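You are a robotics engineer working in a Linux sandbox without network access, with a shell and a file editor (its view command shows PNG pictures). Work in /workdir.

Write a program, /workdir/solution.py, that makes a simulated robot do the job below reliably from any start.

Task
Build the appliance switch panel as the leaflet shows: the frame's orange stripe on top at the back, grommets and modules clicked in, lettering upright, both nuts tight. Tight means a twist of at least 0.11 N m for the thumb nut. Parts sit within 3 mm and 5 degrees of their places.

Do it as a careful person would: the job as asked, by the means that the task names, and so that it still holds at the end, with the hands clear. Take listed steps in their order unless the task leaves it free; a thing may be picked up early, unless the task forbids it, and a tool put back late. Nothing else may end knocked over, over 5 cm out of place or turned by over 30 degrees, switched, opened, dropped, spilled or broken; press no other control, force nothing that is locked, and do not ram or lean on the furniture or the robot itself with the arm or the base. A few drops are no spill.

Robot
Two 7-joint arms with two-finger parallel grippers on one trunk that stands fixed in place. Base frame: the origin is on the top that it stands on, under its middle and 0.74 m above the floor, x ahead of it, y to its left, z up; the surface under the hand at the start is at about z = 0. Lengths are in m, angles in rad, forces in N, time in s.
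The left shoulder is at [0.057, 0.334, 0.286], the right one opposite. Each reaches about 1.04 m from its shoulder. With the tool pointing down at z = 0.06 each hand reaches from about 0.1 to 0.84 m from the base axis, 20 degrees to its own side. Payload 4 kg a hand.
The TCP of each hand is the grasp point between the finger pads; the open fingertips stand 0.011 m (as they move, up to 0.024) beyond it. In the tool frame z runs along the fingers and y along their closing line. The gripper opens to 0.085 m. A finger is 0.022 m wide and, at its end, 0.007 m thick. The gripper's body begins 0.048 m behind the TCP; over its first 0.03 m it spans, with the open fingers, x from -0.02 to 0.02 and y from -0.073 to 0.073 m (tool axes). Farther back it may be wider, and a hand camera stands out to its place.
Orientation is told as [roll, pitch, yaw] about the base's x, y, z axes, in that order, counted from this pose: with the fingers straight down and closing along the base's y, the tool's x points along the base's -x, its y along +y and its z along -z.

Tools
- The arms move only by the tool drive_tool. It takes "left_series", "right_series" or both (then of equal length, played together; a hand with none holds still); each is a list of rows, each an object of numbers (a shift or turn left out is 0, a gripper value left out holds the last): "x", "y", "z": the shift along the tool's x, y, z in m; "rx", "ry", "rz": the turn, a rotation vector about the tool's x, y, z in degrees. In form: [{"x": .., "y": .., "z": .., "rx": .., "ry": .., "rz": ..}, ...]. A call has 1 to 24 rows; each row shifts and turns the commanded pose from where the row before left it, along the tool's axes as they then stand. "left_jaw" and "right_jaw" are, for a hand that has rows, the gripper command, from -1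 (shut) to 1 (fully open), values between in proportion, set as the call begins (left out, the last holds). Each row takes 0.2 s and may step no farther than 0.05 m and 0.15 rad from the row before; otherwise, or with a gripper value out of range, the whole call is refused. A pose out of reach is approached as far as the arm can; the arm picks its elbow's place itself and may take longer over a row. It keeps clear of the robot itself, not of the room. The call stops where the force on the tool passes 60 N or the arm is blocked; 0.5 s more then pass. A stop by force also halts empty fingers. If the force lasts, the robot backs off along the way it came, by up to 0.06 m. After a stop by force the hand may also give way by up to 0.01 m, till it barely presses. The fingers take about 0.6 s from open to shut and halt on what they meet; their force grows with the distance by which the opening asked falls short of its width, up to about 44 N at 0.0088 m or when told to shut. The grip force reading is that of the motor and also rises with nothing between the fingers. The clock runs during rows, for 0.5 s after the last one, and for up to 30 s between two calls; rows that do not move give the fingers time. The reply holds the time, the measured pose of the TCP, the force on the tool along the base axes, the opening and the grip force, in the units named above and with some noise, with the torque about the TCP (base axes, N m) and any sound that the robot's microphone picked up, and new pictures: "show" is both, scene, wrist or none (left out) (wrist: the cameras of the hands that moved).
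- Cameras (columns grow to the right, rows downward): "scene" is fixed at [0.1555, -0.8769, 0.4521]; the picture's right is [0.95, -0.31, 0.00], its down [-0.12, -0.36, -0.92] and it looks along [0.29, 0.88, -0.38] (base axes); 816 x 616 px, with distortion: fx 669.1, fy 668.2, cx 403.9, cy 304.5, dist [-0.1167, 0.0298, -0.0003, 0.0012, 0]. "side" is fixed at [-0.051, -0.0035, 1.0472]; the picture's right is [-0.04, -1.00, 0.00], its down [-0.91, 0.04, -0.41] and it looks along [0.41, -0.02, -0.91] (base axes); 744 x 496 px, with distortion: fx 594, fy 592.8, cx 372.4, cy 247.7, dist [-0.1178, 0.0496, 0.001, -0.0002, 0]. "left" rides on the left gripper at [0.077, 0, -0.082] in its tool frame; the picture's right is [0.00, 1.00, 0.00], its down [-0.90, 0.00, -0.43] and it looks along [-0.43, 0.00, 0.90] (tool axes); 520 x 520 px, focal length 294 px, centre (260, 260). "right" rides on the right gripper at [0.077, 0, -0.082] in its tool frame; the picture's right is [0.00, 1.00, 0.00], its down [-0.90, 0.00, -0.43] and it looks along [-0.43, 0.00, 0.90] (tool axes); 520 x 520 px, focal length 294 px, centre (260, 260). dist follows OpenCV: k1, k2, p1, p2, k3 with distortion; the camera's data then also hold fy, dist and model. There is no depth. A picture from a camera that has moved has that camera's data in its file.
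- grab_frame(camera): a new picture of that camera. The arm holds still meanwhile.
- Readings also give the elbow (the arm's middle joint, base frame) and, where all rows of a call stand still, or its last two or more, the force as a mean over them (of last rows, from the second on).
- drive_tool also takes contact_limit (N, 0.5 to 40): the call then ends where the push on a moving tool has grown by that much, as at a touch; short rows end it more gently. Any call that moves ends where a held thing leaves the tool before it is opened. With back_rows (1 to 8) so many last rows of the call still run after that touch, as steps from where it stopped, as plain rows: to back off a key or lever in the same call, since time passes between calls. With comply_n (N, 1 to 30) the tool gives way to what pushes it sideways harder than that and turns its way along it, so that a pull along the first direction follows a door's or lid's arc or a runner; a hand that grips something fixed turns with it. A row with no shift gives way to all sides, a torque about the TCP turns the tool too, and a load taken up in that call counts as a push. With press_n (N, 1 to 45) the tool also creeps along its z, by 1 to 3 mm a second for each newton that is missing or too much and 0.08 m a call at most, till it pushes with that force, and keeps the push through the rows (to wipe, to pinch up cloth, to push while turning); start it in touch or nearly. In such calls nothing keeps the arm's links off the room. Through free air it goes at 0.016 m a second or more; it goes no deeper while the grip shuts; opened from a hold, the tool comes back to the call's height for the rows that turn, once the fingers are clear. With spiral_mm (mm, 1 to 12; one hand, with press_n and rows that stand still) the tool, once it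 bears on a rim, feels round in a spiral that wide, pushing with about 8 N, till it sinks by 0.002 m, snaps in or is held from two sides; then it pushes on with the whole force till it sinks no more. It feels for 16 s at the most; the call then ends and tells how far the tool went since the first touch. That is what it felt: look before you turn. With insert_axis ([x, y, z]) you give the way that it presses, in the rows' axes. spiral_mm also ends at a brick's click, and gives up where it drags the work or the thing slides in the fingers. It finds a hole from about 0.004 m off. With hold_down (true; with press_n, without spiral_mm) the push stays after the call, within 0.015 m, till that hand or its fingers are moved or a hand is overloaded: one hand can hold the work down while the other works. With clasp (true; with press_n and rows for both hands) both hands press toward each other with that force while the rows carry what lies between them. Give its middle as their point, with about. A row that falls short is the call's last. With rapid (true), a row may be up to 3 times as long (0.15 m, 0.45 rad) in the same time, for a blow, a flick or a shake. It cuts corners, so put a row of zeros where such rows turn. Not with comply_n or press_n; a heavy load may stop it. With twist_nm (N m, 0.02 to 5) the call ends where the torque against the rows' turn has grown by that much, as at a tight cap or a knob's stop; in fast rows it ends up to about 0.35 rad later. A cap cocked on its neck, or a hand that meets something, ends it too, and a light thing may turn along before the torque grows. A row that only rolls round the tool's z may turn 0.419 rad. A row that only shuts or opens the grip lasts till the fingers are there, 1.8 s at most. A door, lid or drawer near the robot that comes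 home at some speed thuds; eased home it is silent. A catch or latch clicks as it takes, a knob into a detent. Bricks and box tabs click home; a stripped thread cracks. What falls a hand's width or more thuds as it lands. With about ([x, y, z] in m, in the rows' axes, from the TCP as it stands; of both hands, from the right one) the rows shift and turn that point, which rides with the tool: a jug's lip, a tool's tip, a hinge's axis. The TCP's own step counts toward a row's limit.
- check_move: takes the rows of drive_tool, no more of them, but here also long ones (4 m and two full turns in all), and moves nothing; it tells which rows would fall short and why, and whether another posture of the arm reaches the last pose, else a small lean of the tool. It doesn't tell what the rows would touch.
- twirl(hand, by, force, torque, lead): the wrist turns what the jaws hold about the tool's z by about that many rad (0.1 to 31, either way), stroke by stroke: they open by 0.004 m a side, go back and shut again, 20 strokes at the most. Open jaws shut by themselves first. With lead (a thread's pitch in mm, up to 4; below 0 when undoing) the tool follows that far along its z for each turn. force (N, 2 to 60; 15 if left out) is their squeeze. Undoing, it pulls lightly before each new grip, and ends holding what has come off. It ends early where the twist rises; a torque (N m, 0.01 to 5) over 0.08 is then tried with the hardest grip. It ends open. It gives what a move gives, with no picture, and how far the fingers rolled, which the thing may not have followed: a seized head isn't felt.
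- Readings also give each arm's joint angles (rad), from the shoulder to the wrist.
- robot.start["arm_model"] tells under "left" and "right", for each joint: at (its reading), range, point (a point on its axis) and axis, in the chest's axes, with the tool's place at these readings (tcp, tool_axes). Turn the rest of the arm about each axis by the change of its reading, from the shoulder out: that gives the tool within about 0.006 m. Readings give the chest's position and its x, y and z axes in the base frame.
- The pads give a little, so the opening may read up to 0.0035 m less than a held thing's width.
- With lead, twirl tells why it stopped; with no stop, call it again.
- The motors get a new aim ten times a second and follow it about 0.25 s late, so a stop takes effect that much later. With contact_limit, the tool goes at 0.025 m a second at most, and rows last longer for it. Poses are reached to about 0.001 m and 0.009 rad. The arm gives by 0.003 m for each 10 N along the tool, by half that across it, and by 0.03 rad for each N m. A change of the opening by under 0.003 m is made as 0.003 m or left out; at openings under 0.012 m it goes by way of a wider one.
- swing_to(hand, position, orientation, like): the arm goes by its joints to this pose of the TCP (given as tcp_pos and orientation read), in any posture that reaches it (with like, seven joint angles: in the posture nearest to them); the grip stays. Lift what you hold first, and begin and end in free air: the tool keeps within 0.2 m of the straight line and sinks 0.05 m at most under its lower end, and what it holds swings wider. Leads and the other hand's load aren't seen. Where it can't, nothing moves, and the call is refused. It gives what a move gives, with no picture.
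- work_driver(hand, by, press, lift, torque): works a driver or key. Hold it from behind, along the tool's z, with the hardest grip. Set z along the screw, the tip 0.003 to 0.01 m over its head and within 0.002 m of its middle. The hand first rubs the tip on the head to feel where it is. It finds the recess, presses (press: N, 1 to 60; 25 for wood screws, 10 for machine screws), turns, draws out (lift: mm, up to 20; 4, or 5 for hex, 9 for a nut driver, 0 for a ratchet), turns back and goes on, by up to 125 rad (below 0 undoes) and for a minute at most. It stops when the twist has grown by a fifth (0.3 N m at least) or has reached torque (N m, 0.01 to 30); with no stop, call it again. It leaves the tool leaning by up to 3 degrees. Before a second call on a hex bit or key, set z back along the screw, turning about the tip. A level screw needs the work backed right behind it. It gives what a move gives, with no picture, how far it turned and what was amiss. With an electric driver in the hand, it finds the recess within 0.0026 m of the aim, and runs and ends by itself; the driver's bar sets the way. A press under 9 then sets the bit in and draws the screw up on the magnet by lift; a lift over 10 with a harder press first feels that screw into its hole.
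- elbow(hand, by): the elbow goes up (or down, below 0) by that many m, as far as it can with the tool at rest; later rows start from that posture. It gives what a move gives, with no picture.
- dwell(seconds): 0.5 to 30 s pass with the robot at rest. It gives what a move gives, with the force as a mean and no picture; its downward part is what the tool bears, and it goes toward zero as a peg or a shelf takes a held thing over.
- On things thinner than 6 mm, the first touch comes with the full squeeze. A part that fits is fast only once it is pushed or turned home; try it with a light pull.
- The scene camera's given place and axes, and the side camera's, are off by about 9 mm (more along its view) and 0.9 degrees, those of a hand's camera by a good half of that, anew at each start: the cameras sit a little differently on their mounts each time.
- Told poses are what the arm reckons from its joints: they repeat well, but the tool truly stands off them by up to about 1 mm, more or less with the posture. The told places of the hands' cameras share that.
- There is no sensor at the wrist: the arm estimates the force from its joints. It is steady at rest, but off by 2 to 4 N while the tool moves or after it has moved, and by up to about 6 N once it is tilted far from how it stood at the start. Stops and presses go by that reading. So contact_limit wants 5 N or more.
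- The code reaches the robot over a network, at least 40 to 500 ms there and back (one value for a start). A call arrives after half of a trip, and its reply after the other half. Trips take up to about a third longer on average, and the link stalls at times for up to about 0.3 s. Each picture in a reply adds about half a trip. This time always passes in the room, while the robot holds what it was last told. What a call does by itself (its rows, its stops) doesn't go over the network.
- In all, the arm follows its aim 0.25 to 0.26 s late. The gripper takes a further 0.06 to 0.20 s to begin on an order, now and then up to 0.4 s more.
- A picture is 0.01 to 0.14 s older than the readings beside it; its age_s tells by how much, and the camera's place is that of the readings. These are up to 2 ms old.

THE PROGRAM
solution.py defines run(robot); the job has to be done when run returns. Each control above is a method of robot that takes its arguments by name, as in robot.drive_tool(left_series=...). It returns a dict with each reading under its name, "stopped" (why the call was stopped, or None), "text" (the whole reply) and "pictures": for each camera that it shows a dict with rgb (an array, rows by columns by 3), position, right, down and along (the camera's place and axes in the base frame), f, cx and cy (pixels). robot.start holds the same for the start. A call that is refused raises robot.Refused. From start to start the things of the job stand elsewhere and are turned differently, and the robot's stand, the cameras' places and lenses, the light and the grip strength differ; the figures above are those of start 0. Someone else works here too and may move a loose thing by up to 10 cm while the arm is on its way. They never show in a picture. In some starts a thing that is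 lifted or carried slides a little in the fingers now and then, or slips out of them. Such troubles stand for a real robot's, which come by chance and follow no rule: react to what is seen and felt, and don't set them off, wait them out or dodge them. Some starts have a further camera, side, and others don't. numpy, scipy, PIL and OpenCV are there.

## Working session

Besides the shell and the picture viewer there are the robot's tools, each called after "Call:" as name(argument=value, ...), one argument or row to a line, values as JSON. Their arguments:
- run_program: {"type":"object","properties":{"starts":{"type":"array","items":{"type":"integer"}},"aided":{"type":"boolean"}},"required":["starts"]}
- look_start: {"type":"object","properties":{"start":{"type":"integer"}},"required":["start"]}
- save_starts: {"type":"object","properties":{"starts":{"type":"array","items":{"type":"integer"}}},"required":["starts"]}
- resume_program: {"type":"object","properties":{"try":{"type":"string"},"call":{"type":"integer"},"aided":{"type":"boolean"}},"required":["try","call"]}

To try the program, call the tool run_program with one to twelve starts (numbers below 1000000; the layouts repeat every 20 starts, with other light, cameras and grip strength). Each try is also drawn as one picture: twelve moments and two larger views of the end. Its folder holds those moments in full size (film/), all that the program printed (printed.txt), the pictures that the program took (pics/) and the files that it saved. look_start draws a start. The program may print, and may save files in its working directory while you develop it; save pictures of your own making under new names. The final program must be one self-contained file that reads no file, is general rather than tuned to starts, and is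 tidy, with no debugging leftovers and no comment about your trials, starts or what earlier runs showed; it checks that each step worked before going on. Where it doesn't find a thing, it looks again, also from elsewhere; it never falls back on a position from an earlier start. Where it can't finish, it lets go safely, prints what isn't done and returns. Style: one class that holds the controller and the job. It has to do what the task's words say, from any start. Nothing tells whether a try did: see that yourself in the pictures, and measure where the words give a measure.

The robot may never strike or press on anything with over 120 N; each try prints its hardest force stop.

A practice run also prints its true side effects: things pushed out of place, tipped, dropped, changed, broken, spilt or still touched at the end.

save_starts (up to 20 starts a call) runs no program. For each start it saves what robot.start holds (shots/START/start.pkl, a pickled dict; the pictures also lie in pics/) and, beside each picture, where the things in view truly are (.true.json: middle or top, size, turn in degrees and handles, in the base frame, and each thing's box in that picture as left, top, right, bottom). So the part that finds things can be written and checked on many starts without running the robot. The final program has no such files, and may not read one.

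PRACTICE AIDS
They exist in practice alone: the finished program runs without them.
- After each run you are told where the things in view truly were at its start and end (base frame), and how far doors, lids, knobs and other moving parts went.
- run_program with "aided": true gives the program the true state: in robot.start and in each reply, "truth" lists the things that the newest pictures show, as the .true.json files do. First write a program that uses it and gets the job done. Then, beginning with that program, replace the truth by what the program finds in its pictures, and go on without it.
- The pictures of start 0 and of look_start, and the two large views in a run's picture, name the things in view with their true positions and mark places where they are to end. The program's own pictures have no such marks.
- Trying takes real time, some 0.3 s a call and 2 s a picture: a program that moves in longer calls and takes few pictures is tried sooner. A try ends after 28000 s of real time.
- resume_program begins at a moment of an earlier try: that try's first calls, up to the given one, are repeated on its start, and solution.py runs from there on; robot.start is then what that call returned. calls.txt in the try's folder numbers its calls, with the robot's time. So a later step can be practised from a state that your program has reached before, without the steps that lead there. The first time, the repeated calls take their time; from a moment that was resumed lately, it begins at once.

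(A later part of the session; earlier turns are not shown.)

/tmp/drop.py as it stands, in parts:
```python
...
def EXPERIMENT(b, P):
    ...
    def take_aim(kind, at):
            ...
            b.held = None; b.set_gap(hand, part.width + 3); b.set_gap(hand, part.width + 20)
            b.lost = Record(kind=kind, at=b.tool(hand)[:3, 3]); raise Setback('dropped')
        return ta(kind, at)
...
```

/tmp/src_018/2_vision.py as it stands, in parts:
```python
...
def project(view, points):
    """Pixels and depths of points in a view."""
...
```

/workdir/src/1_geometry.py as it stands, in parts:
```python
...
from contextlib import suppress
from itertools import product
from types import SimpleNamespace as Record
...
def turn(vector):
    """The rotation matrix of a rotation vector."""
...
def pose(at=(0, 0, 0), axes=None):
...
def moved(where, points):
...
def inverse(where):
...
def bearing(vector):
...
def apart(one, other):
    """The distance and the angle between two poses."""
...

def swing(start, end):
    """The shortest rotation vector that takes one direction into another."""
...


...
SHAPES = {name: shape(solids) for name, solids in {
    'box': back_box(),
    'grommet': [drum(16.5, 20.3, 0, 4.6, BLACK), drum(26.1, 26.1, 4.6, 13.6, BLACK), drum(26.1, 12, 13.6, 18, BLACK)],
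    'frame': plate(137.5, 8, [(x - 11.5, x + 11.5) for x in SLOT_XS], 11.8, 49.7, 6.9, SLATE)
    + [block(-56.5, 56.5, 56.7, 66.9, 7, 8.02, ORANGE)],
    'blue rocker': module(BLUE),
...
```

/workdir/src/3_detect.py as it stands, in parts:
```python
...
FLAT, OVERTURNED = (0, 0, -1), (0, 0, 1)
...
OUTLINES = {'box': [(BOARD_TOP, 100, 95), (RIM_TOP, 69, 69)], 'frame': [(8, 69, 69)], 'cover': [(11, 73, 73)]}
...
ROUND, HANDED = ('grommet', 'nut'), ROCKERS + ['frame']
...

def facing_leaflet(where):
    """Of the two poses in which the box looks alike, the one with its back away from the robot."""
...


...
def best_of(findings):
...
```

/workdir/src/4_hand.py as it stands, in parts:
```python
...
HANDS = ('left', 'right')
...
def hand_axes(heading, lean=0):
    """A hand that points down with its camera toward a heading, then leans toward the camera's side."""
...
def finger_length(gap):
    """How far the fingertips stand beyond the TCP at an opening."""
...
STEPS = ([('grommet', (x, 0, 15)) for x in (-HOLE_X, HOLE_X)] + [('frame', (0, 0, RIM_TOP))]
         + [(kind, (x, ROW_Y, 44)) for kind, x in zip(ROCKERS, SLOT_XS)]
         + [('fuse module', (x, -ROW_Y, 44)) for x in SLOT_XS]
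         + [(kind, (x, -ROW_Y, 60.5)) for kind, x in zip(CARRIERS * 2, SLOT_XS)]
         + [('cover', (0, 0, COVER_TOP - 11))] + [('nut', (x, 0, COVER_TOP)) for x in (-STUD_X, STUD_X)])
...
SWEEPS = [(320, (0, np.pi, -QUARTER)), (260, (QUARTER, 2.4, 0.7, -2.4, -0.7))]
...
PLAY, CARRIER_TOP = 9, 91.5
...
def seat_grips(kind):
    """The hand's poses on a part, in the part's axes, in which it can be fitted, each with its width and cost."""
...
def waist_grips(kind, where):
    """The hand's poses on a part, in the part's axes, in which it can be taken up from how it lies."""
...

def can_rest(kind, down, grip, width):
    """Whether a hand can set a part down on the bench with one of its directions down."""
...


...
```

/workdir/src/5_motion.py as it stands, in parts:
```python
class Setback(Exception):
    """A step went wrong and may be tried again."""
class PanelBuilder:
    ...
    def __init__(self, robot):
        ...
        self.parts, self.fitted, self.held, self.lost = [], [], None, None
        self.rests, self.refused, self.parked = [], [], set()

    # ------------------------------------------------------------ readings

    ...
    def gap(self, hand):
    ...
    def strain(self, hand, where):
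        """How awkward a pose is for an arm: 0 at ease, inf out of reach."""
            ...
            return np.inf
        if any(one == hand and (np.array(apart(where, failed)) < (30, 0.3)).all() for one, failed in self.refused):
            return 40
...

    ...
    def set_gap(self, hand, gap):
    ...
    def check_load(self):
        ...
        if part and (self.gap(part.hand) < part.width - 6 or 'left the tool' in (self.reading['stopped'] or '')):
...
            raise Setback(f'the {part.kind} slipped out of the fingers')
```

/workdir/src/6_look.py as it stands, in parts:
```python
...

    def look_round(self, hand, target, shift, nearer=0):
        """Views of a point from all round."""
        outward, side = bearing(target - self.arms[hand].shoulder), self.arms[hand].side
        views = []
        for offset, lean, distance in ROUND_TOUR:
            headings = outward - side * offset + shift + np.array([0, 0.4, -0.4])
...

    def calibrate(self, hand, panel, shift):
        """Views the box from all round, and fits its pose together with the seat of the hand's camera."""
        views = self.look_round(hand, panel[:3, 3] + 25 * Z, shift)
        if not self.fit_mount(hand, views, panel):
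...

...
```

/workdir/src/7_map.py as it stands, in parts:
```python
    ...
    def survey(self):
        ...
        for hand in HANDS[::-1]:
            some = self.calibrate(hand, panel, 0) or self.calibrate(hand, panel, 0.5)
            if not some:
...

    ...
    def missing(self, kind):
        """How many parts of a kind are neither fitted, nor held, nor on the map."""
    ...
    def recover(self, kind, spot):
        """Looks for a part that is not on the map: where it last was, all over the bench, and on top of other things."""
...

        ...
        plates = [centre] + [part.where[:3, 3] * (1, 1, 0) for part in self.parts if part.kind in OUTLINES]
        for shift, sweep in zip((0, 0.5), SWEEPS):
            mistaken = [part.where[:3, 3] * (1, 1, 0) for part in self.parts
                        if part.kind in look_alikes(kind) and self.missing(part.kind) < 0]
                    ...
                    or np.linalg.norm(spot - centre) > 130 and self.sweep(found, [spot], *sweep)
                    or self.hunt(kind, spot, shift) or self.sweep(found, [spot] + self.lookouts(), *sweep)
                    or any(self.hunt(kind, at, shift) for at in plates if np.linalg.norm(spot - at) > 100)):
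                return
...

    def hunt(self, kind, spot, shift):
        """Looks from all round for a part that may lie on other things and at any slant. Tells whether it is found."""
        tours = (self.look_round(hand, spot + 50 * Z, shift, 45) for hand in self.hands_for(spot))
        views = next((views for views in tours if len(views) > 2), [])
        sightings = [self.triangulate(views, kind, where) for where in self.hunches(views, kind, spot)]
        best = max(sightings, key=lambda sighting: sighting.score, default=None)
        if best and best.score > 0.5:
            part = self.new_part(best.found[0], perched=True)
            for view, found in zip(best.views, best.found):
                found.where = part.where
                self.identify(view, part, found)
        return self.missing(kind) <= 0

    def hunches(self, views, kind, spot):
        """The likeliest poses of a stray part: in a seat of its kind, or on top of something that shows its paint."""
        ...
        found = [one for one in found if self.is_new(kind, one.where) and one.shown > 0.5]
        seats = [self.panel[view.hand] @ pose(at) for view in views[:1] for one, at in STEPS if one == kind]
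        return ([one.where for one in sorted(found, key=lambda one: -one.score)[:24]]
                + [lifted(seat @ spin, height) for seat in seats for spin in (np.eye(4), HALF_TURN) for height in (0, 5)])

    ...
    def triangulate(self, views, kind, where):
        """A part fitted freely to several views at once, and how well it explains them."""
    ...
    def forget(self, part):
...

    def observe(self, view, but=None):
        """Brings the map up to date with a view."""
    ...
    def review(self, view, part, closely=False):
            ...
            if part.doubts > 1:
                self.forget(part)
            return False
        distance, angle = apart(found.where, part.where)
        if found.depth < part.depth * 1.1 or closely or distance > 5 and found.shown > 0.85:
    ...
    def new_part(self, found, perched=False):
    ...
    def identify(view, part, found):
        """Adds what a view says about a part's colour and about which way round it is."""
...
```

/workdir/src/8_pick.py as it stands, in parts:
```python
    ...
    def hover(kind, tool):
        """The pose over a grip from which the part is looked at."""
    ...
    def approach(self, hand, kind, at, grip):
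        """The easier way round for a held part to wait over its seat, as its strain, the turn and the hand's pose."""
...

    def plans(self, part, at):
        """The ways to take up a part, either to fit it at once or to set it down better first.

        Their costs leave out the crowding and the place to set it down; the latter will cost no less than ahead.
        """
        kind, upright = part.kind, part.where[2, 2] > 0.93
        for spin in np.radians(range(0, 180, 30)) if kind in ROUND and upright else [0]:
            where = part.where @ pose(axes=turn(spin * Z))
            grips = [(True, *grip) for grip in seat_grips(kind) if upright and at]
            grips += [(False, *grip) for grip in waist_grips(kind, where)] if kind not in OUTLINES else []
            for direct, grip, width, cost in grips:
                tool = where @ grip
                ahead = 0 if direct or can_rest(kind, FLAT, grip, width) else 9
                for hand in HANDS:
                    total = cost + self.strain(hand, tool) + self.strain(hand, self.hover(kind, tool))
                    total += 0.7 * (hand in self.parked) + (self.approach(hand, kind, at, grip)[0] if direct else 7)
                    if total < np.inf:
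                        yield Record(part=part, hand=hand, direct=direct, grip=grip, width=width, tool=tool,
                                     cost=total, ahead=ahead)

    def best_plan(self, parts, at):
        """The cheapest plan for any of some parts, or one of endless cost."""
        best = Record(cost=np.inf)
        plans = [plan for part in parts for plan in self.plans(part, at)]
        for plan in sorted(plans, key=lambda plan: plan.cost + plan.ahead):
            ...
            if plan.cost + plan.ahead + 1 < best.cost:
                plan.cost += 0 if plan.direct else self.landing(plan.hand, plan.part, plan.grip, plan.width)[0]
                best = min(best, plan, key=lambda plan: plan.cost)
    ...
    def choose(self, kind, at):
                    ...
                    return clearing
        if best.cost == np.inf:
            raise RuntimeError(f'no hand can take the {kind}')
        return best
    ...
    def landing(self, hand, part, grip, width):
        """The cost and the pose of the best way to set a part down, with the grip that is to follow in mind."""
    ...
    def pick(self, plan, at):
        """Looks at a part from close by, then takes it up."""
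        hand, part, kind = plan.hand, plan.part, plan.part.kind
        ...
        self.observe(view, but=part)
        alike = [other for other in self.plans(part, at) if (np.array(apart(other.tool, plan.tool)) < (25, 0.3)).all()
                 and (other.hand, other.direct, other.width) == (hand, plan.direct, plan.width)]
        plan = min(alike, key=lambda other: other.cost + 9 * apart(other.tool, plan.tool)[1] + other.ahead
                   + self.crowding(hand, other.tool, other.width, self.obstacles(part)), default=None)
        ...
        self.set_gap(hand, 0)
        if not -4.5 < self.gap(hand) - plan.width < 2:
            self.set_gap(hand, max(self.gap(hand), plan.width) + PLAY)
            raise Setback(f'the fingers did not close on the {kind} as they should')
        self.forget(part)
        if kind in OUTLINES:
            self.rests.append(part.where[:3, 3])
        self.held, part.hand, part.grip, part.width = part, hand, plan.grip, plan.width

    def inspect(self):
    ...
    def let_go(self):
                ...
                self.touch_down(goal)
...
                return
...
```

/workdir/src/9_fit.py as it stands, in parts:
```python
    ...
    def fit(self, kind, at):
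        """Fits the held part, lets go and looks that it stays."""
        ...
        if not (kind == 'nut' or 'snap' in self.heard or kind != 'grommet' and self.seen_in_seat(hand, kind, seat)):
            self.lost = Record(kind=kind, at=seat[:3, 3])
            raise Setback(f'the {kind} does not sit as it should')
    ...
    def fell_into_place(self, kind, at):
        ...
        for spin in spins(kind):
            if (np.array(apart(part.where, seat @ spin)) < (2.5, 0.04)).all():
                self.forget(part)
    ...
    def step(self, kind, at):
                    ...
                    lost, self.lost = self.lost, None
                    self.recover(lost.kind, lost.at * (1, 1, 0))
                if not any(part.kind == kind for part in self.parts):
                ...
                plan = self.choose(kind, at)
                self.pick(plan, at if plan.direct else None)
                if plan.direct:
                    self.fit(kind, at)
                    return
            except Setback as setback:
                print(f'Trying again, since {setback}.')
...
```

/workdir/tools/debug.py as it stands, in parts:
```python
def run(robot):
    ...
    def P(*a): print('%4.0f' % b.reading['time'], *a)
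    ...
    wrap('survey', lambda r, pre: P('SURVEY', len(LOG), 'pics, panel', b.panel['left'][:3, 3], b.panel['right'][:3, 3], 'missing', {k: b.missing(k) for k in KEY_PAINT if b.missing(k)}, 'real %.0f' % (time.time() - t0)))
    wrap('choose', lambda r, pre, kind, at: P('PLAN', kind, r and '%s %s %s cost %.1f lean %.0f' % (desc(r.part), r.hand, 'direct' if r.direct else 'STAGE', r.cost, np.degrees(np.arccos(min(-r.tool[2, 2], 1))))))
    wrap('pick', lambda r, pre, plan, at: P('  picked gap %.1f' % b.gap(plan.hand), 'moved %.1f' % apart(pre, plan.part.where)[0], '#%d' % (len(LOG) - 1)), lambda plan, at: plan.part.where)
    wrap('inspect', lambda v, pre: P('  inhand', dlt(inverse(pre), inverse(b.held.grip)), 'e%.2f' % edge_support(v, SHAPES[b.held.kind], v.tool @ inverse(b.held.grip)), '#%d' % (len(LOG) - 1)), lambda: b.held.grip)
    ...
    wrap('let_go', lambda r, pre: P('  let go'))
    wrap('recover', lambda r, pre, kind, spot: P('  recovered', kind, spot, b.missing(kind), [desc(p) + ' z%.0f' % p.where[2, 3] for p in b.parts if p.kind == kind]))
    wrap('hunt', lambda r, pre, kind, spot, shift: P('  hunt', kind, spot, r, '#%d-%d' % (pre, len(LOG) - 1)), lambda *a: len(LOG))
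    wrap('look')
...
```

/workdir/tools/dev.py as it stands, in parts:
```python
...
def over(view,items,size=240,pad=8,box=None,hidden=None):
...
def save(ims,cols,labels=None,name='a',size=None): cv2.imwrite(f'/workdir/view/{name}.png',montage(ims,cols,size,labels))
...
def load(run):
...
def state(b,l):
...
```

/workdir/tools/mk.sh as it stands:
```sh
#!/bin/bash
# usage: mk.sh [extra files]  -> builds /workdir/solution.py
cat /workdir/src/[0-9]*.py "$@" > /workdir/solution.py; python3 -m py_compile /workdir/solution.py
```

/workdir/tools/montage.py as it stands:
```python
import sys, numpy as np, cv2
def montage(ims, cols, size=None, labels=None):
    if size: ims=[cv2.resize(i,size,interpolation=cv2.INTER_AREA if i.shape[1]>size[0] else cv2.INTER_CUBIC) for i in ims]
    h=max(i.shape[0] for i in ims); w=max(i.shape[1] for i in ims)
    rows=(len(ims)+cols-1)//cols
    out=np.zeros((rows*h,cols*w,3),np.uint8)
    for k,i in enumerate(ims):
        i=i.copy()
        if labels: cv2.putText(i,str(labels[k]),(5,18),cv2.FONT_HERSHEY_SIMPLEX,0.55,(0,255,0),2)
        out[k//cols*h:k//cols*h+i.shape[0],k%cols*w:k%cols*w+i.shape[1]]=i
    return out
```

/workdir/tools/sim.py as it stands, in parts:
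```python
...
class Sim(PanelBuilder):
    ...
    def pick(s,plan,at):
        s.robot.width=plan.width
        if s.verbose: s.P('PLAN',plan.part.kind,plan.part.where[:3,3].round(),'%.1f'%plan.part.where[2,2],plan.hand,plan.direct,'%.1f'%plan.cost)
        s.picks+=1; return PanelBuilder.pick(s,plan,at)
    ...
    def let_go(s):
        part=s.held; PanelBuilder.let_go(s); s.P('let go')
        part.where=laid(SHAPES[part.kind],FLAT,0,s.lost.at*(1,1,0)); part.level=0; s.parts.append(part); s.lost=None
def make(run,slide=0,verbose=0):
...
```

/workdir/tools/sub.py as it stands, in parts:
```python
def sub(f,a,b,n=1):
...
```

```bash
cd /workdir; export OMP_NUM_THREADS=1; python3 - <<'E'
exec(open('/workdir/tools/sub.py').read())
sub(mp,'''        sightings = [self.triangulate(views, kind, where) for where in self.hunches(views, kind, spot)]
        best = max(sightings, key=lambda sighting: sighting.score, default=None)
        if best and best.score > 0.5:
            part = self.new_part(best.found[0], perched=True)
            for view, found in zip(best.views, best.found):
                found.where = part.where
                self.identify(view, part, found)
        return self.missing(kind) <= 0
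''','''        if not views:
            return False
        best = best_of(self.triangulate(views, kind, where) for where in self.hunches(views, kind, spot))
        if best.score > 0.3 and kind not in OUTLINES:
            best = best_of([best] + [self.triangulate(views, kind, where) for where in tumbled(kind, best.found[0].where)])
        if best.score > 0.47:
            part = self.new_part(best.found[0], perched=True)
            for view, found in zip(best.views, best.found):
                found.where = part.where
                self.identify(view, part, found)
        return self.missing(kind) <= 0
''')
sub(mp,"key=lambda one: -one.score)[:24]]","key=lambda one: -one.score)[:40]]")
sub(mp,"seats = [self.panel[view.hand] @ pose(at) for view in views[:1] for one, at in STEPS if one == kind]","seats = [self.panel[views[0].hand] @ pose(at) for one, at in STEPS if one == kind]")
sub(d,'''def facing_leaflet(where):''','''def tumbled(kind, where):
    """A thing's poses after turning it about its middle in eighths of a turn."""
    middle = pose(SHAPES[kind].middle)
    return [where @ middle @ pose(axes=turn(axis * k * np.pi / 4)) @ inverse(middle)
            for axis in (X, Y, Z) for k in range(1, 8)]


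def facing_leaflet(where):''')
sub(mp,'''        for shift, sweep in zip((0, 0.5), SWEEPS):
''','''        for sweep in SWEEPS:
''')
sub(mp,"self.hunt(kind, spot, shift) or","self.hunt(kind, spot) or")
sub(mp,"self.hunt(kind, at, shift) for","self.hunt(kind, at) for")
sub(mp,"def hunt(self, kind, spot, shift):","def hunt(self, kind, spot):")
sub(mp,"self.look_round(hand, spot + 50 * Z, shift, 45) for","self.look_round(hand, spot + 50 * Z, 45) for")
sub(l,"def look_round(self, hand, target, shift, nearer=0):\n        \"\"\"Views of a point from all round.\"\"\"","def look_round(self, hand, target, nearer=0):\n        \"\"\"Views of a point from all round, from other sides than the last time.\"\"\"")
sub(l,"        views = []\n        for offset, lean","        views, shift = [], next(self.shifts[hand])\n        for offset, lean")
sub(l,"def calibrate(self, hand, panel, shift):","def calibrate(self, hand, panel):")
sub(l,"25 * Z, shift)","25 * Z)")
sub(mp,"self.calibrate(hand, panel, 0) or self.calibrate(hand, panel, 0.5)","self.calibrate(hand, panel) or self.calibrate(hand, panel)")
sub(m,"        self.rests, self.refused, self.parked = [], [], set()\n","        self.rests, self.refused, self.parked = [], [], set()\n        self.shifts = {hand: cycle((0, 0.5, -0.3, 0.25)) for hand in HANDS}\n")
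sub(g,"from itertools import product","from itertools import cycle, product")
sub('/workdir/tools/debug.py',"lambda r, pre, kind, spot, shift:","lambda r, pre, kind, spot:")

sub(h,'''def can_rest(kind, down, grip, width):''','''def rough_grips(kind, where):
    """The hand's poses on a part, in the part's axes, in which it can be got out of a tight place anyhow."""
    corners, middle = moved(where, SHAPES[kind].corners), moved(where, SHAPES[kind].middle)
    for heading, lean in product(np.radians(range(0, 360, 15)), (0, -0.35, 0.35)):
        axes = hand_axes(heading, lean)
        across = (corners - middle) @ axes[:, 1]
        width, centre = np.ptp(across), middle + axes[:, 1] * (across.min() + across.max()) / 2
        for depth in (5, 1, -3):
            at = centre - axes[:, 2] * (finger_length(width) - depth)
            yield inverse(where) @ pose(at, axes), width, 24 + width / 4 - depth / 2 + 3 * abs(lean)


def can_rest(kind, down, grip, width):''')
sub(p,'''        kind, upright = part.kind, part.where[2, 2] > 0.93
        for spin in np.radians(range(0, 180, 30)) if kind in ROUND and upright else [0]:
            where = part.where @ pose(axes=turn(spin * Z))
            grips = [(True, *grip) for grip in seat_grips(kind) if upright and at]
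            grips += [(False, *grip) for grip in waist_grips(kind, where)] if kind not in OUTLINES else []
            for direct, grip, width, cost in grips:
                tool = where @ grip
                ahead = 0 if direct or can_rest(kind, FLAT, grip, width) else 9
                for hand in HANDS:
                    total = cost + self.strain(hand, tool) + self.strain(hand, self.hover(kind, tool))
                    total += 0.7 * (hand in self.parked) + (self.approach(hand, kind, at, grip)[0] if direct else 7)
                    if total < np.inf:
                        yield Record(part=part, hand=hand, direct=direct, grip=grip, width=width, tool=tool,
                                     cost=total, ahead=ahead)
''','''        kind, up, angles = part.kind, part.where[2, :3], [0]
        if kind in ROUND:
            angles = np.radians(range(0, 180, 30)) if abs(up[2]) > 0.93 else [bearing(up)]
        for angle in angles:
            where = part.where @ pose(axes=turn(angle * Z))
            grips = [('fit', *grip) for grip in seat_grips(kind) if up[2] > 0.93 and at]
            if kind not in OUTLINES:
                grips += [('stand', *grip) for grip in waist_grips(kind, where)]
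                grips += [('free', *grip) for grip in rough_grips(kind, where) if rough and angle == angles[0]]
            for aim, grip, width, cost in grips:
                tool = where @ grip
                ahead = 9 * (aim == 'stand' and not can_rest(kind, FLAT, grip, width))
                for hand in HANDS:
                    total = cost + self.strain(hand, tool) + self.strain(hand, self.hover(kind, tool))
                    total += 0.7 * (hand in self.parked) + (self.approach(hand, kind, at, grip)[0] if aim == 'fit' else 7)
                    if total < np.inf:
                        yield Record(part=part, hand=hand, aim=aim, grip=grip, width=width, tool=tool,
                                     cost=total, ahead=ahead)
''')
sub(p,'''    def plans(self, part, at):
        """The ways to take up a part, either to fit it at once or to set it down better first.
''','''    def plans(self, part, at, rough):
        """The ways to take up a part: to fit it at once, to stand it better first, or just to get it free.
''')
sub(p,"def best_plan(self, parts, at):","def best_plan(self, parts, at, rough=False):")
sub(p,"for plan in self.plans(part, at)]","for plan in self.plans(part, at, rough)]")
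sub(p,"plan.cost += 0 if plan.direct else self.landing(plan.hand, plan.part, plan.grip, plan.width)[0]","plan.cost += self.landing(plan.hand, plan.part, plan.grip, plan.width)[0] if plan.aim == 'stand' else 0")
sub(p,'''        if best.cost == np.inf:
            raise RuntimeError(f'no hand''','''        if best.cost > 35:
            best = self.best_plan(wanted, at, rough=True)
        if best.cost == np.inf:
            raise RuntimeError(f'no hand''')
sub(p,'''        alike = [other for other in self.plans(part, at) if (np.array(apart(other.tool, plan.tool)) < (25, 0.3)).all()
                 and (other.hand, other.direct, other.width) == (hand, plan.direct, plan.width)]
''','''        alike = [other for other in self.plans(part, at, plan.aim == 'free') if near(other.tool, plan.tool, 25, 0.3)
                 and (other.hand, other.aim) == (hand, plan.aim) and abs(other.width - plan.width) < 4]
''')
sub(p,'''        if not -4.5 < self.gap(hand) - plan.width < 2:
            self.set_gap(hand, max(self.gap(hand), plan.width) + PLAY)
            raise Setback(f'the fingers did not close on the {kind} as they should')
        self.forget(part)
        if kind in OUTLINES:
            self.rests.append(part.where[:3, 3])
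        self.held, part.hand, part.grip, part.width = part, hand, plan.grip, plan.width
''','''        squarely = -4.5 < self.gap(hand) - plan.width < 2 and plan.aim != 'free'
        anyhow = self.gap(hand) > 9 and kind not in OUTLINES and (part.perched or plan.aim == 'free')
        if not (squarely or anyhow):
            self.set_gap(hand, max(self.gap(hand), plan.width) + PLAY)
            if part.perched:
                self.lose(part, plan.tool)
            raise Setback(f'the fingers did not close on the {kind} as they should')
        self.forget(part)
        if kind in OUTLINES and not part.perched:
            self.rests.append(part.where[:3, 3])
        self.held, part.hand, part.grip = part, hand, plan.grip
        part.width = plan.width if squarely else self.gap(hand)
        return plan.aim if squarely else 'free'
''')
sub(p,'''        """Looks at a part from close by, then takes it up."""''','''        """Looks at a part from close by and takes it up, and gives what the grip is then good for."""''')
sub(p,'''            self.forget(part)
            self.lost = Record(kind=kind, at=plan.tool[:3, 3])
''','''            self.lose(part, plan.tool)
''')
sub(p,"self.lost = Record(kind=part.kind, at=goal[:3, 3])","self.lose(part, goal)")
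sub(f,"self.lost = Record(kind=kind, at=seat[:3, 3])","self.lose(part, seat)")
sub(m,"            self.held, self.lost = None, Record(kind=part.kind, at=self.tool(part.hand)[:3, 3])\n","            self.lose(part, self.tool(part.hand))\n")
sub(m,"if (np.array(apart(where, failed)) < (30, 0.3)).all() for","XX") if 0 else None
sub(m,"(np.array(apart(where, failed)) < (30, 0.3)).all()","near(where, failed, 30, 0.3)")
sub(f,"(np.array(apart(part.where, seat @ spin)) < (2.5, 0.04)).all()","near(part.where, seat @ spin, 2.5, 0.04)")
sub(g,'''def swing(start, end):''','''def near(one, other, distance, angle):
    return all(np.less(apart(one, other), (distance, angle)))


def swing(start, end):''')
sub(mp,'''    def observe(self, view, but=None):''','''    def lose(self, part, where):
        """Notes that a part has to be looked for, beginning at a pose."""
        self.forget(part)
        self.held, self.lost = None, Record(kind=part.kind, spot=where[:3, 3] * (1, 1, 0))

    def observe(self, view, but=None):''')
sub(f,"self.recover(lost.kind, lost.at * (1, 1, 0))","self.recover(lost.kind, lost.spot)")
sub(f,'''                self.pick(plan, at if plan.direct else None)
                if plan.direct:
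                    self.fit(kind, at)
                    return
''','''                aim = self.pick(plan, at if plan.aim == 'fit' else None)
                if aim == 'fit':
                    self.fit(kind, at)
                    return
                if aim == 'free':
                    self.let_go()
''')
sub('/workdir/tools/debug.py',"'direct' if r.direct else 'STAGE'","{'fit': 'direct', 'stand': 'STAGE', 'free': 'FREE'}[r.aim]")
sub('/workdir/tools/debug.py',"P('  picked gap %.1f' % b.gap(plan.hand),","P('  picked gap %.1f' % b.gap(plan.hand), r,")
sub('/workdir/tools/sim.py',"plan.direct","plan.aim")
sub('/workdir/tools/sim.py',"s.lost.at*(1,1,0)","s.lost.spot")
sub('/tmp/drop.py',"b.lost = Record(kind=kind, at=b.tool(hand)[:3, 3]);","b.lose(part, b.tool(hand));")
E
grep -n "near\b" src/*.py | grep -v "near(" | cut -c1-150
cat > /tmp/a.py <<'E'
exec(open('/workdir/tools/dev.py').read())
b,D=load('020_start6')
for i,(name,tag,k,r) in enumerate(D['calls']):
    if name!='check_move' and 795<r['time']<809: print(i,name,tag,'%.1f'%r['time'],r['stopped'],np.array(r['right_tcp_pos'])*1000,r['right_orientation'],r['right_gripper_width'],r['right_contact_force'],r.get('heard'))
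ims=[]
for n,l in enumerate(D['log']):
    if 770<l['t']<830 and l['tag']=='pick':
        v=state(b,l); p=[p for p in b.parts if p.kind=='fuse module' and p.where[1,3]>250][0]
        print(n,l['t'],l['hand'],[t for t in l['truth'] if t['name']=='fuse module' and t['centre'][1]>0.25], moved(p.where,SHAPES[p.kind].middle),p.where[:3,:3].T)
        ims.append(over(v,[(p.kind,p.where)],400,pad=40)); b.review(v,p,True); ims.append(over(v,[(p.kind,p.where)],400,pad=40));print(moved(p.where,SHAPES[p.kind].middle),p.where[:3,:3].T)
save(ims,4,size=(300,300))
E
python3 /tmp/a.py | cut -c1-220
```

```text
src/1_geometry.py:209:def plate(size, thickness, windows, near, far, hole, paint):
src/1_geometry.py:215:        spans += [(-edge, edge, side * far, side * edge), (-edge, edge, side * half, side * near),
src/1_geometry.py:217:        spans += [(x0, x1, side * near, side * far) for x0, x1 in zip(cuts[::2], cuts[1::2])]
src/3_detect.py:128:    near, wide = (cv2.GaussianBlur(paint, (0, 0), size / shrink * k, borderType=cv2.BORDER_CONSTANT) for k in (0.4, 1.2))
src/3_detect.py:129:    peak = near - wide
src/3_detect.py:136:    """The poses near a point in which a thing's paints and edges cover the picture best."""
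src/3_detect.py:174:    """The poses near a point in which the rectangles of a large thing lie best on the picture's edges."""
src/3_detect.py:213:    near, far = (cv2.dilate(silhouette, np.ones((size, size), np.uint8)).ravel() > 0 for size in (3, 9))
src/3_detect.py:214:    border = far & ~near & seen
src/3_detect.py:230:    """A thing fitted to the edges near a pose, and appraised."""
70 drive_tool cross 796.2 None [341.6 360.5 106.8] [0.002, -0.349, 0.211] 0.0507 [0.0, 0.5, -1.2] None
71 drive_tool pick 797.0 None [341.5 360.8 107.6] [0.003, -0.349, 0.209] 0.0507 [-0.1, 0.6, -0.3] None
73 drive_tool pick 798.2 None [339.4 363.4  75.4] [-0.003, -0.358, 0.192] 0.0513 [1.8, -1.3, 3.1] None
74 drive_tool pick 800.7 None [338.5 360.5  24.4] [-0.007, -0.349, 0.201] 0.0507 [0.9, -2.9, 0.5] None
75 drive_tool pick 801.7 None [338.8 362.3  27.1] [-0.007, -0.348, 0.202] 0.0507 [-0.1, -2.0, 1.1] None
76 drive_tool pick 803.7 None [338.8 362.4  27.2] [-0.007, -0.348, 0.202] 0.0 [-0.2, -1.9, 1.0] None
77 drive_tool pick 805.5 None [338.8 362.4  27.2] [-0.007, -0.348, 0.202] 0.0516 [-0.1, -2.1, 1.0] None
78 drive_tool  806.6 None [338.7 362.2 130.4] [-0.005, -0.346, 0.203] 0.0516 [2.1, -0.3, 0.0] None
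80 drive_tool cross 808.0 None [340.2 361.9 101. ] [-0.007, -0.348, 0.193] 0.0516 [1.1, -2.0, 1.0] None
81 drive_tool pick 808.8 None [340.1 362.2 101.5] [-0.007, -0.348, 0.193] 0.0516 [1.0, -1.8, 1.3] None
10 797.0 right [{'name': 'fuse module', 'centre': [0.349, 0.364, 0.012], 'size': [0.025, 0.042, 0.036], 'yaw': 11.0, 'tilt': 86, 'foot_top_z': [-0.002, 0.026]}] [348.84 363.18  12.19] [[-0.08 -0.02 -1.  ]
 [ 0.21 -0.98  0.  ]
 [-0.97 -0.21  0.08]]
[348.62 363.95  12.16] [[-0.08 -0.02 -1.  ]
 [ 0.19 -0.98  0.  ]
 [-0.98 -0.19  0.08]]
11 808.8 right [{'name': 'fuse module', 'centre': [0.317, 0.297, 0.012], 'size': [0.025, 0.042, 0.036], 'yaw': 11.0, 'tilt': 86, 'foot_top_z': [-0.002, 0.026]}] [348.62 363.95  12.16] [[-0.08 -0.02 -1.  ]
 [ 0.19 -0.98  0.  ]
 [-0.98 -0.19  0.08]]
[348.62 363.95  12.16] [[-0.08 -0.02 -1.  ]
 [ 0.19 -0.98  0.  ]
 [-0.98 -0.19  0.08]]
```

```bash
cd /workdir; export OMP_NUM_THREADS=1; sed -i 's/\bnear(/within(/g' src/*.py; python3 tools/sim.py 0.3 0 016_start9 | tail -2; cat tools/debug.py /tmp/drop.py > /tmp/extra.py; tools/mk.sh /tmp/extra.py; cat > tools/b2.sh <<'E'
#!/bin/bash
for r in "$@"; do echo "== $r"; grep -vE "swing off|^    |^  File|Traceback|  seat |inhand|dropped|resumed|  set down|  recovered" /workdir/runs/$r/dbg.txt | cut -c1-130 | sed 's/Trying again, since/!/' ; done
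E
chmod +x tools/b2.sh
```

```text
The panel is built.
   fitted 18 t 1168 picks 35 {'calls': 471, 'rows': 2431, 'elbow': 0, 'swing': 59, 'short': 0} cpu 18
```

Call:
resume_program(
  try="018_start6",
  call=618,
  aided=true,
)

```text
start 6: the program ran to its end; ended at 1394 s after 257 calls; force stops 0; side effects: none; picture: runs/021_start6/film.png
truly, at the start (base frame, m): grid frame middle [0.312, -0.333, 0.018], turned -84.0 degrees; brown fuse carrier middle [0.439, 0.363, 0.016], turned 84.0 degrees; red fuse carrier middle [0.524, 0.233, 0.016], turned -65.0 degrees; brown fuse carrier middle [0.504, -0.144, 0.016], turned -37.0 degrees; red fuse carrier middle [0.21, 0.293, 0.016], turned -144.0 degrees; brass cover plate middle [0.498, -0.297, 0.017], turned -88.0 degrees; cable grommet middle [0.226, -0.186, 0.009], turned -58.0 degrees; cable grommet middle [0.376, -0.185, 0.009], turned -126.0 degrees; blue rocker module middle [0.525, 0.174, 0.012], turned -163.0 degrees; fuse module middle [0.283, 0.088, 0.012], turned 88.0 degrees; yellow rocker module middle [0.342, 0.282, 0.02], turned -95.0 degrees; fuse module middle [0.331, 0.151, 0.012], turned 169.0 degrees; green rocker module middle [0.426, 0.167, 0.012], turned -80.0 degrees; fuse module middle [0.347, 0.212, 0.018], turned -69.0 degrees; black rocker module middle [0.443, 0.256, 0.02], turned -85.0 degrees; fuse module middle [0.349, 0.364, 0.012], turned 11.0 degrees
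truly, at the end (base frame, m): grid frame middle [0.365, -0.039, 0.062], turned -90.0 degrees; brown fuse carrier middle [0.361, -0.056, 0.078], turned 10.0 degrees; red fuse carrier middle [0.524, 0.233, 0.016], turned -65.0 degrees; brown fuse carrier middle [0.334, 0.0, 0.076], turned -90.0 degrees; red fuse carrier middle [0.333, -0.026, 0.076], turned -90.0 degrees; brass cover plate middle [0.498, -0.297, 0.017], turned -88.0 degrees; cable grommet middle [0.365, -0.066, 0.024], turned -148.0 degrees; blue rocker module middle [0.396, 0.0, 0.064], turned -90.0 degrees; fuse module middle [0.334, -0.052, 0.062], turned 90.0 degrees; yellow rocker module middle [0.396, -0.026, 0.064], turned -90.0 degrees; fuse module middle [0.334, -0.026, 0.062], turned -90.0 degrees; green rocker module middle [0.396, -0.052, 0.064], turned -90.0 degrees; fuse module middle [0.334, 0.0, 0.062], turned -90.0 degrees; black rocker module middle [0.396, -0.078, 0.064], turned -90.0 degrees; fuse module middle [0.334, -0.078, 0.062], turned -90.0 degrees; thumb nut middle [0.529, 0.044, 0.009], turned 79.0 degrees
fitted 13
```

Call:
resume_program(
  try="018_start6",
  call=670,
  aided=true,
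)

```text
start 6: the program ran to its end; ended at 1017 s after 28 calls; force stops 0; side effects: none; picture: runs/022_start6/film.png
truly, at the start (base frame, m): grid frame middle [0.312, -0.333, 0.018], turned -84.0 degrees; brown fuse carrier middle [0.439, 0.363, 0.016], turned 84.0 degrees; red fuse carrier middle [0.524, 0.233, 0.016], turned -65.0 degrees; brown fuse carrier middle [0.504, -0.144, 0.016], turned -37.0 degrees; red fuse carrier middle [0.21, 0.293, 0.016], turned -144.0 degrees; brass cover plate middle [0.498, -0.297, 0.017], turned -88.0 degrees; cable grommet middle [0.226, -0.186, 0.009], turned -58.0 degrees; cable grommet middle [0.376, -0.185, 0.009], turned -126.0 degrees; blue rocker module middle [0.525, 0.174, 0.012], turned -163.0 degrees; fuse module middle [0.283, 0.088, 0.012], turned 88.0 degrees; yellow rocker module middle [0.342, 0.282, 0.02], turned -95.0 degrees; fuse module middle [0.331, 0.151, 0.012], turned 169.0 degrees; green rocker module middle [0.426, 0.167, 0.012], turned -80.0 degrees; fuse module middle [0.347, 0.212, 0.018], turned -69.0 degrees; black rocker module middle [0.443, 0.256, 0.02], turned -85.0 degrees; fuse module middle [0.349, 0.364, 0.012], turned 11.0 degrees
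truly, at the end (base frame, m): grid frame middle [0.365, -0.04, 0.062], turned -90.0 degrees; brown fuse carrier middle [0.334, -0.053, 0.076], turned 89.0 degrees; red fuse carrier middle [0.334, -0.079, 0.076], turned -89.0 degrees; brown fuse carrier middle [0.333, -0.001, 0.076], turned -89.0 degrees; red fuse carrier middle [0.334, -0.027, 0.076], turned -90.0 degrees; brass cover plate middle [0.365, -0.041, 0.067], turned -90.0 degrees; blue rocker module middle [0.396, -0.001, 0.064], turned -90.0 degrees; fuse module middle [0.334, -0.053, 0.062], turned 90.0 degrees; yellow rocker module middle [0.396, -0.027, 0.064], turned -90.0 degrees; fuse module middle [0.334, -0.027, 0.062], turned -90.0 degrees; green rocker module middle [0.396, -0.053, 0.064], turned -89.0 degrees; fuse module middle [0.334, -0.001, 0.062], turned -89.0 degrees; black rocker module middle [0.396, -0.079, 0.064], turned -90.0 degrees; fuse module middle [0.334, -0.079, 0.062], turned -90.0 degrees; thumb nut middle [0.529, 0.044, 0.009], turned 79.0 degrees; thumb nut middle [0.551, -0.017, 0.009], turned 29.0 degrees
fitted 16
```

Call:
resume_program(
  try="018_start6",
  call=686,
  aided=true,
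)

```text
start 6: the program ran to its end; ended at 2136 s after 623 calls; force stops 0; side effects: none; picture: runs/023_start6/film.png
truly, at the start (base frame, m): grid frame middle [0.312, -0.333, 0.018], turned -84.0 degrees; brown fuse carrier middle [0.439, 0.363, 0.016], turned 84.0 degrees; red fuse carrier middle [0.524, 0.233, 0.016], turned -65.0 degrees; brown fuse carrier middle [0.504, -0.144, 0.016], turned -37.0 degrees; red fuse carrier middle [0.21, 0.293, 0.016], turned -144.0 degrees; brass cover plate middle [0.498, -0.297, 0.017], turned -88.0 degrees; cable grommet middle [0.226, -0.186, 0.009], turned -58.0 degrees; cable grommet middle [0.376, -0.185, 0.009], turned -126.0 degrees; blue rocker module middle [0.525, 0.174, 0.012], turned -163.0 degrees; fuse module middle [0.283, 0.088, 0.012], turned 88.0 degrees; yellow rocker module middle [0.342, 0.282, 0.02], turned -95.0 degrees; fuse module middle [0.331, 0.151, 0.012], turned 169.0 degrees; green rocker module middle [0.426, 0.167, 0.012], turned -80.0 degrees; fuse module middle [0.347, 0.212, 0.018], turned -69.0 degrees; black rocker module middle [0.443, 0.256, 0.02], turned -85.0 degrees; fuse module middle [0.349, 0.364, 0.012], turned 11.0 degrees
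truly, at the end (base frame, m): grid frame middle [0.366, -0.04, 0.062], turned -90.0 degrees; brown fuse carrier middle [0.335, -0.053, 0.076], turned 90.0 degrees; red fuse carrier middle [0.334, -0.079, 0.076], turned -90.0 degrees; brown fuse carrier middle [0.335, -0.001, 0.076], turned -90.0 degrees; red fuse carrier middle [0.335, -0.027, 0.076], turned -90.0 degrees; brass cover plate middle [0.365, -0.039, 0.067], turned -90.0 degrees; blue rocker module middle [0.396, -0.001, 0.064], turned -90.0 degrees; fuse module middle [0.335, -0.053, 0.062], turned 90.0 degrees; yellow rocker module middle [0.397, -0.027, 0.064], turned -90.0 degrees; fuse module middle [0.335, -0.027, 0.062], turned -90.0 degrees; green rocker module middle [0.397, -0.053, 0.064], turned -90.0 degrees; fuse module middle [0.334, -0.001, 0.062], turned -90.0 degrees; black rocker module middle [0.397, -0.079, 0.064], turned -90.0 degrees; fuse module middle [0.335, -0.079, 0.062], turned -90.0 degrees; thumb nut middle [0.529, 0.044, 0.009], turned 79.0 degrees; thumb nut middle [0.365, 0.021, 0.086], turned -78.0 degrees
fitted 16
```

Call:
resume_program(
  try="018_start6",
  call=156,
  aided=true,
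)

```text
start 6: the program ran to its end; ended at 611 s after 193 calls; force stops 0; side effects: none; picture: runs/024_start6/film.png
truly, at the start (base frame, m): grid frame middle [0.312, -0.333, 0.018], turned -84.0 degrees; brown fuse carrier middle [0.439, 0.363, 0.016], turned 84.0 degrees; red fuse carrier middle [0.524, 0.233, 0.016], turned -65.0 degrees; brown fuse carrier middle [0.504, -0.144, 0.016], turned -37.0 degrees; red fuse carrier middle [0.21, 0.293, 0.016], turned -144.0 degrees; brass cover plate middle [0.498, -0.297, 0.017], turned -88.0 degrees; cable grommet middle [0.226, -0.186, 0.009], turned -58.0 degrees; cable grommet middle [0.376, -0.185, 0.009], turned -126.0 degrees; blue rocker module middle [0.525, 0.174, 0.012], turned -163.0 degrees; fuse module middle [0.283, 0.088, 0.012], turned 88.0 degrees; yellow rocker module middle [0.342, 0.282, 0.02], turned -95.0 degrees; fuse module middle [0.331, 0.151, 0.012], turned 169.0 degrees; green rocker module middle [0.426, 0.167, 0.012], turned -80.0 degrees; fuse module middle [0.347, 0.212, 0.018], turned -69.0 degrees; black rocker module middle [0.443, 0.256, 0.02], turned -85.0 degrees; fuse module middle [0.349, 0.364, 0.012], turned 11.0 degrees
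truly, at the end (base frame, m): grid frame middle [0.389, 0.016, 0.062], turned -88.0 degrees; brown fuse carrier middle [0.439, 0.363, 0.016], turned 84.0 degrees; red fuse carrier middle [0.524, 0.233, 0.016], turned -65.0 degrees; brown fuse carrier middle [0.504, -0.144, 0.016], turned -37.0 degrees; red fuse carrier middle [0.21, 0.293, 0.016], turned -144.0 degrees; brass cover plate middle [0.498, -0.297, 0.017], turned -88.0 degrees; cable grommet middle [0.365, -0.066, 0.024], turned -148.0 degrees; cable grommet middle [0.365, -0.014, 0.024], turned -88.0 degrees; blue rocker module middle [0.525, 0.174, 0.012], turned -163.0 degrees; fuse module middle [0.283, 0.088, 0.012], turned 88.0 degrees; yellow rocker module middle [0.342, 0.282, 0.02], turned -95.0 degrees; fuse module middle [0.331, 0.151, 0.012], turned 169.0 degrees; green rocker module middle [0.426, 0.167, 0.012], turned -80.0 degrees; fuse module middle [0.347, 0.212, 0.018], turned -69.0 degrees; black rocker module middle [0.443, 0.256, 0.02], turned -85.0 degrees; fuse module middle [0.349, 0.364, 0.012], turned 11.0 degrees
fitted 2
```

```bash
cd /workdir; tools/b2.sh 021_start6 022_start6 023_start6 024_start6
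```

```text
== 021_start6
 920 DROP brown carrier [0. 0. 7.]
 960   hunt brown carrier [334.8 -53.5   0. ] False #0-4
 970 PLAN brown carrier brown carrier@[125 -45]^1.0 left direct cost 0.7 lean 0
1002   picked gap 24.0 fit moved 0.8 #6
1005 DROP brown carrier [ 5.1 25.7  9.3]
1054   hunt brown carrier [340.7 -27.2   0. ] False #7-11
1209   hunt brown carrier [ 499.3 -297.8    0. ] False #21-25
1254   hunt brown carrier [340.7 -27.2   0. ] False #26-30
1394   hunt brown carrier [ 499.3 -297.8    0. ] False #40-44

During handling of the above exception, another exception occurred:

RuntimeError: the brown carrier was not found
1394 END fitted 13 pics 45 real 427 cpu 111
== 022_start6
 987 DROP cover [0.  0.  9.4]
1017   hunt cover [365.3 -39.6   0. ] True #0-4
1017 END fitted 16 pics 5 real 43 cpu 20
== 023_start6
1007 DROP nut [ 0.  0. 12.]
1060   hunt nut [365.4  20.8   0. ] True #0-4
1060 PLAN nut nut@[ 293 -109]^-0.2 left FREE cost 58.9 lean 20
! the fingers did not close on the nut as they should.
1139   hunt nut [ 292.1 -113.7    0. ] False #6-10
1259   hunt nut [365.5 -40.7   0. ] True #20-24
1259 PLAN nut nut@[439   8]^0.1 right FREE cost 65.8 lean 0
! the nut was not where it had been seen.
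1321   hunt nut [430.6   8.1   0. ] True #26-30
1321 PLAN nut nut@[439  26]^0.1 left STAGE cost 52.8 lean 57
! the fingers did not close on the nut as they should.
1388   hunt nut [430.3  52.6   0. ] False #32-36
1503   hunt nut [365.5 -40.7   0. ] True #46-50
1503 PLAN nut nut@[ 291 -106]^-0.1 left STAGE cost 59.5 lean 57
! the fingers did not close on the nut as they should.
1613   hunt nut [ 274.9 -105.4    0. ] False #52-56
1736   hunt nut [365.5 -40.7   0. ] False #66-70
1788   hunt nut [ 274.9 -105.4    0. ] False #71-75
1910   hunt nut [365.5 -40.7   0. ] True #85-89
1910 PLAN nut nut@[440 -17]^-0.1 right FREE cost 66.7 lean 0
! the nut was not where it had been seen.
1971   hunt nut [431.1 -17.6   0. ] False #91-95
2082   hunt nut [431.1 -17.6   0. ] True #105-109
2082 PLAN nut nut@[375  34]^0.1 right FREE cost 62.6 lean 0
! the nut was not where it had been seen.
2136   hunt nut [375.4  25.3   0. ] True #111-115

During handling of the above exception, another exception occurred:

RuntimeError: no hand can take the nut
2136 END fitted 16 pics 116 real 1123 cpu 252
== 024_start6
 281 DROP frame [21.5 36.5 12.6]
 313   hunt frame [417.7  -3.5   0. ] False #0-4
 455   hunt frame [ 499.  -298.5    0. ] False #14-18
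 486   hunt frame [417.7  -3.5   0. ] False #19-23
 611   hunt frame [ 499.  -298.5    0. ] False #33-37

During handling of the above exception, another exception occurred:

RuntimeError: the frame was not found
 611 END fitted 2 pics 38 real 288 cpu 57
```

```bash
cd /workdir; export OMP_NUM_THREADS=1; cat > /tmp/a.py <<'E'
exec(open('/workdir/tools/dev.py').read())
ims=[]
for run,ns,c,s in (('021_start6',(7,8,9,10),(361,-56,78),150),('023_start6',(0,1,2,3),(365,-20,80),230),('024_start6',(0,1,2,3),(380,-10,60),260)):
    b,D=load(run)
    for n in ns:
        v=state(b,D['log'][n]); px,dp=project(v,np.array(c,float)); ims.append(over(v,[],300,box=(*px,s*294/dp)))
    print([t for t in D['log'][n]['truth'] if t['centre'][2]>0.05 and any(k in t['name'] for k in ('nut','frame','brown'))])
save(ims,4,size=(300,300))
E
python3 /tmp/a.py | cut -c1-600; python3 tools/hunts.py 021_start6:7:26 023_start6:0:20 024_start6:0:19
```

```text
[{'name': 'grid frame', 'centre': [0.365, -0.039, 0.062], 'size': [0.137, 0.137, 0.008], 'yaw': -90.0, 'tilt': 0, 'foot_top_z': [0.058, 0.066]}, {'name': 'brown fuse carrier', 'centre': [0.361, -0.056, 0.078], 'size': [0.012, 0.024, 0.031], 'yaw': 10.0, 'tilt': 90, 'foot_top_z': [0.065, 0.092]}, {'name': 'brown fuse carrier', 'centre': [0.334, 0.0, 0.076], 'size': [0.012, 0.024, 0.031], 'yaw': -90.0, 'tilt': 0, 'foot_top_z': [0.06, 0.091]}]
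[{'name': 'grid frame', 'centre': [0.365, -0.039, 0.062], 'size': [0.137, 0.137, 0.008], 'yaw': -90.0, 'tilt': 0, 'foot_top_z': [0.058, 0.066]}, {'name': 'brown fuse carrier', 'centre': [0.334, -0.052, 0.076], 'size': [0.012, 0.024, 0.031], 'yaw': 90.0, 'tilt': 0, 'foot_top_z': [0.06, 0.091]}, {'name': 'brown fuse carrier', 'centre': [0.334, 0.0, 0.076], 'size': [0.012, 0.024, 0.031], 'yaw': -90.0, 'tilt': 0, 'foot_top_z': [0.06, 0.091]}, {'name': 'thumb nut', 'centre': [0.365, 0.021, 0.086], 'size': [0.016, 0.016, 0.017], 'yaw': -79.0, 'tilt': 0, 'foot_top_z': [0.077, 0.094]}]
[{'name': 'grid frame', 'centre': [0.389, 0.016, 0.062], 'size': [0.137, 0.137, 0.008], 'yaw': -88.0, 'tilt': 0, 'foot_top_z': [0.058, 0.066]}]
       33 0.32 [363. -60.  81.] tilt 39 e [0.42 0.45 0.43 0.2  0.24] m 0.63 sh 0.92
       34 0.31 [366. -56.  76.] tilt 5 e [0.43 0.35 0.35 0.35 0.28] m 0.64 sh 0.91
       24 0.30 [367. -60.  73.] tilt 6 e [0.44 0.45 0.39 0.2  0.28] m 0.62 sh 0.87
  ^ brown carrier 7 truth {(361, -56, 78): 90} cpu 20+5
       27 0.32 [361. -56.  81.] tilt 101 e [0.39 0.31 0.4  0.25 0.29] m 0.69 sh 0.99
       0 0.21 [355. -55.  94.] tilt 94 e [0.52 0.28 0.24 0.21 0.32] m 0.50 sh 1.00
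       37 0.20 [365. -51.  82.] tilt 89 e [0.23 0.29 0.28 0.37 0.38] m 0.48 sh 0.97
  ^ brown carrier 26 truth {(361, -56, 78): 90} cpu 20+5
       3 0.63 [ 303. -108.   67.] tilt 84 e [0.57 0.   0.59 0.64 0.74] m 0.73 sh 0.52
       26 0.53 [ 312. -106.   66.] tilt 92 e [0.63 0.   0.46 0.46 0.51] m 0.73 sh 0.38
       10 0.50 [430. -42.  67.] tilt 86 e [0.55 0.29 0.47 0.56 0.56] m 0.98 sh 0.70
  ^ nut 0 truth {(365, 21, 86): 0} cpu 9+5
       33 0.58 [431.   8.  65.] tilt 86 e [0.35 0.59 0.58 0.58 0.8 ] m 0.96 sh 0.58
       18 0.26 [358.  31.  69.] tilt 36 e [0.18 0.14 0.34 0.25 0.56] m 0.71 sh 0.76
       1 0.24 [357.  32.  67.] tilt 79 e [0.14 0.1  0.2  0.19 0.79] m 0.72 sh 0.78
  ^ nut 20 truth {(365, 21, 86): 0} cpu 11+4
       33 0.26 [386.  15.  48.] tilt 10 e [0.33 0.22 0.23 0.29 0.29] m 0.69 sh 0.94
       0 0.26 [385.  23.  29.] tilt 3 e [0.22 0.18 0.22 0.29 0.39] m 0.76 sh 0.90
       42 0.26 [365. -40.  55.] tilt 1 e [0.26 0.31 0.27 0.23 0.24] m 0.74 sh 0.96
  ^ frame 0 truth {(389, 16, 62): 0} cpu 7+14
       13 0.26 [386.  14.  45.] tilt 5 e [0.33 0.29 0.21 0.31 0.16] m 0.81 sh 0.95
       42 0.24 [366. -39.  58.] tilt 3 e [0.34 0.22 0.16 0.23 0.23] m 0.73 sh 0.97
       20 0.23 [386.  13.  43.] tilt 13 e [0.27 0.23 0.2  0.29 0.22] m 0.70 sh 0.95
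  ^ frame 19 truth {(389, 16, 62): 0} cpu 7+14
```

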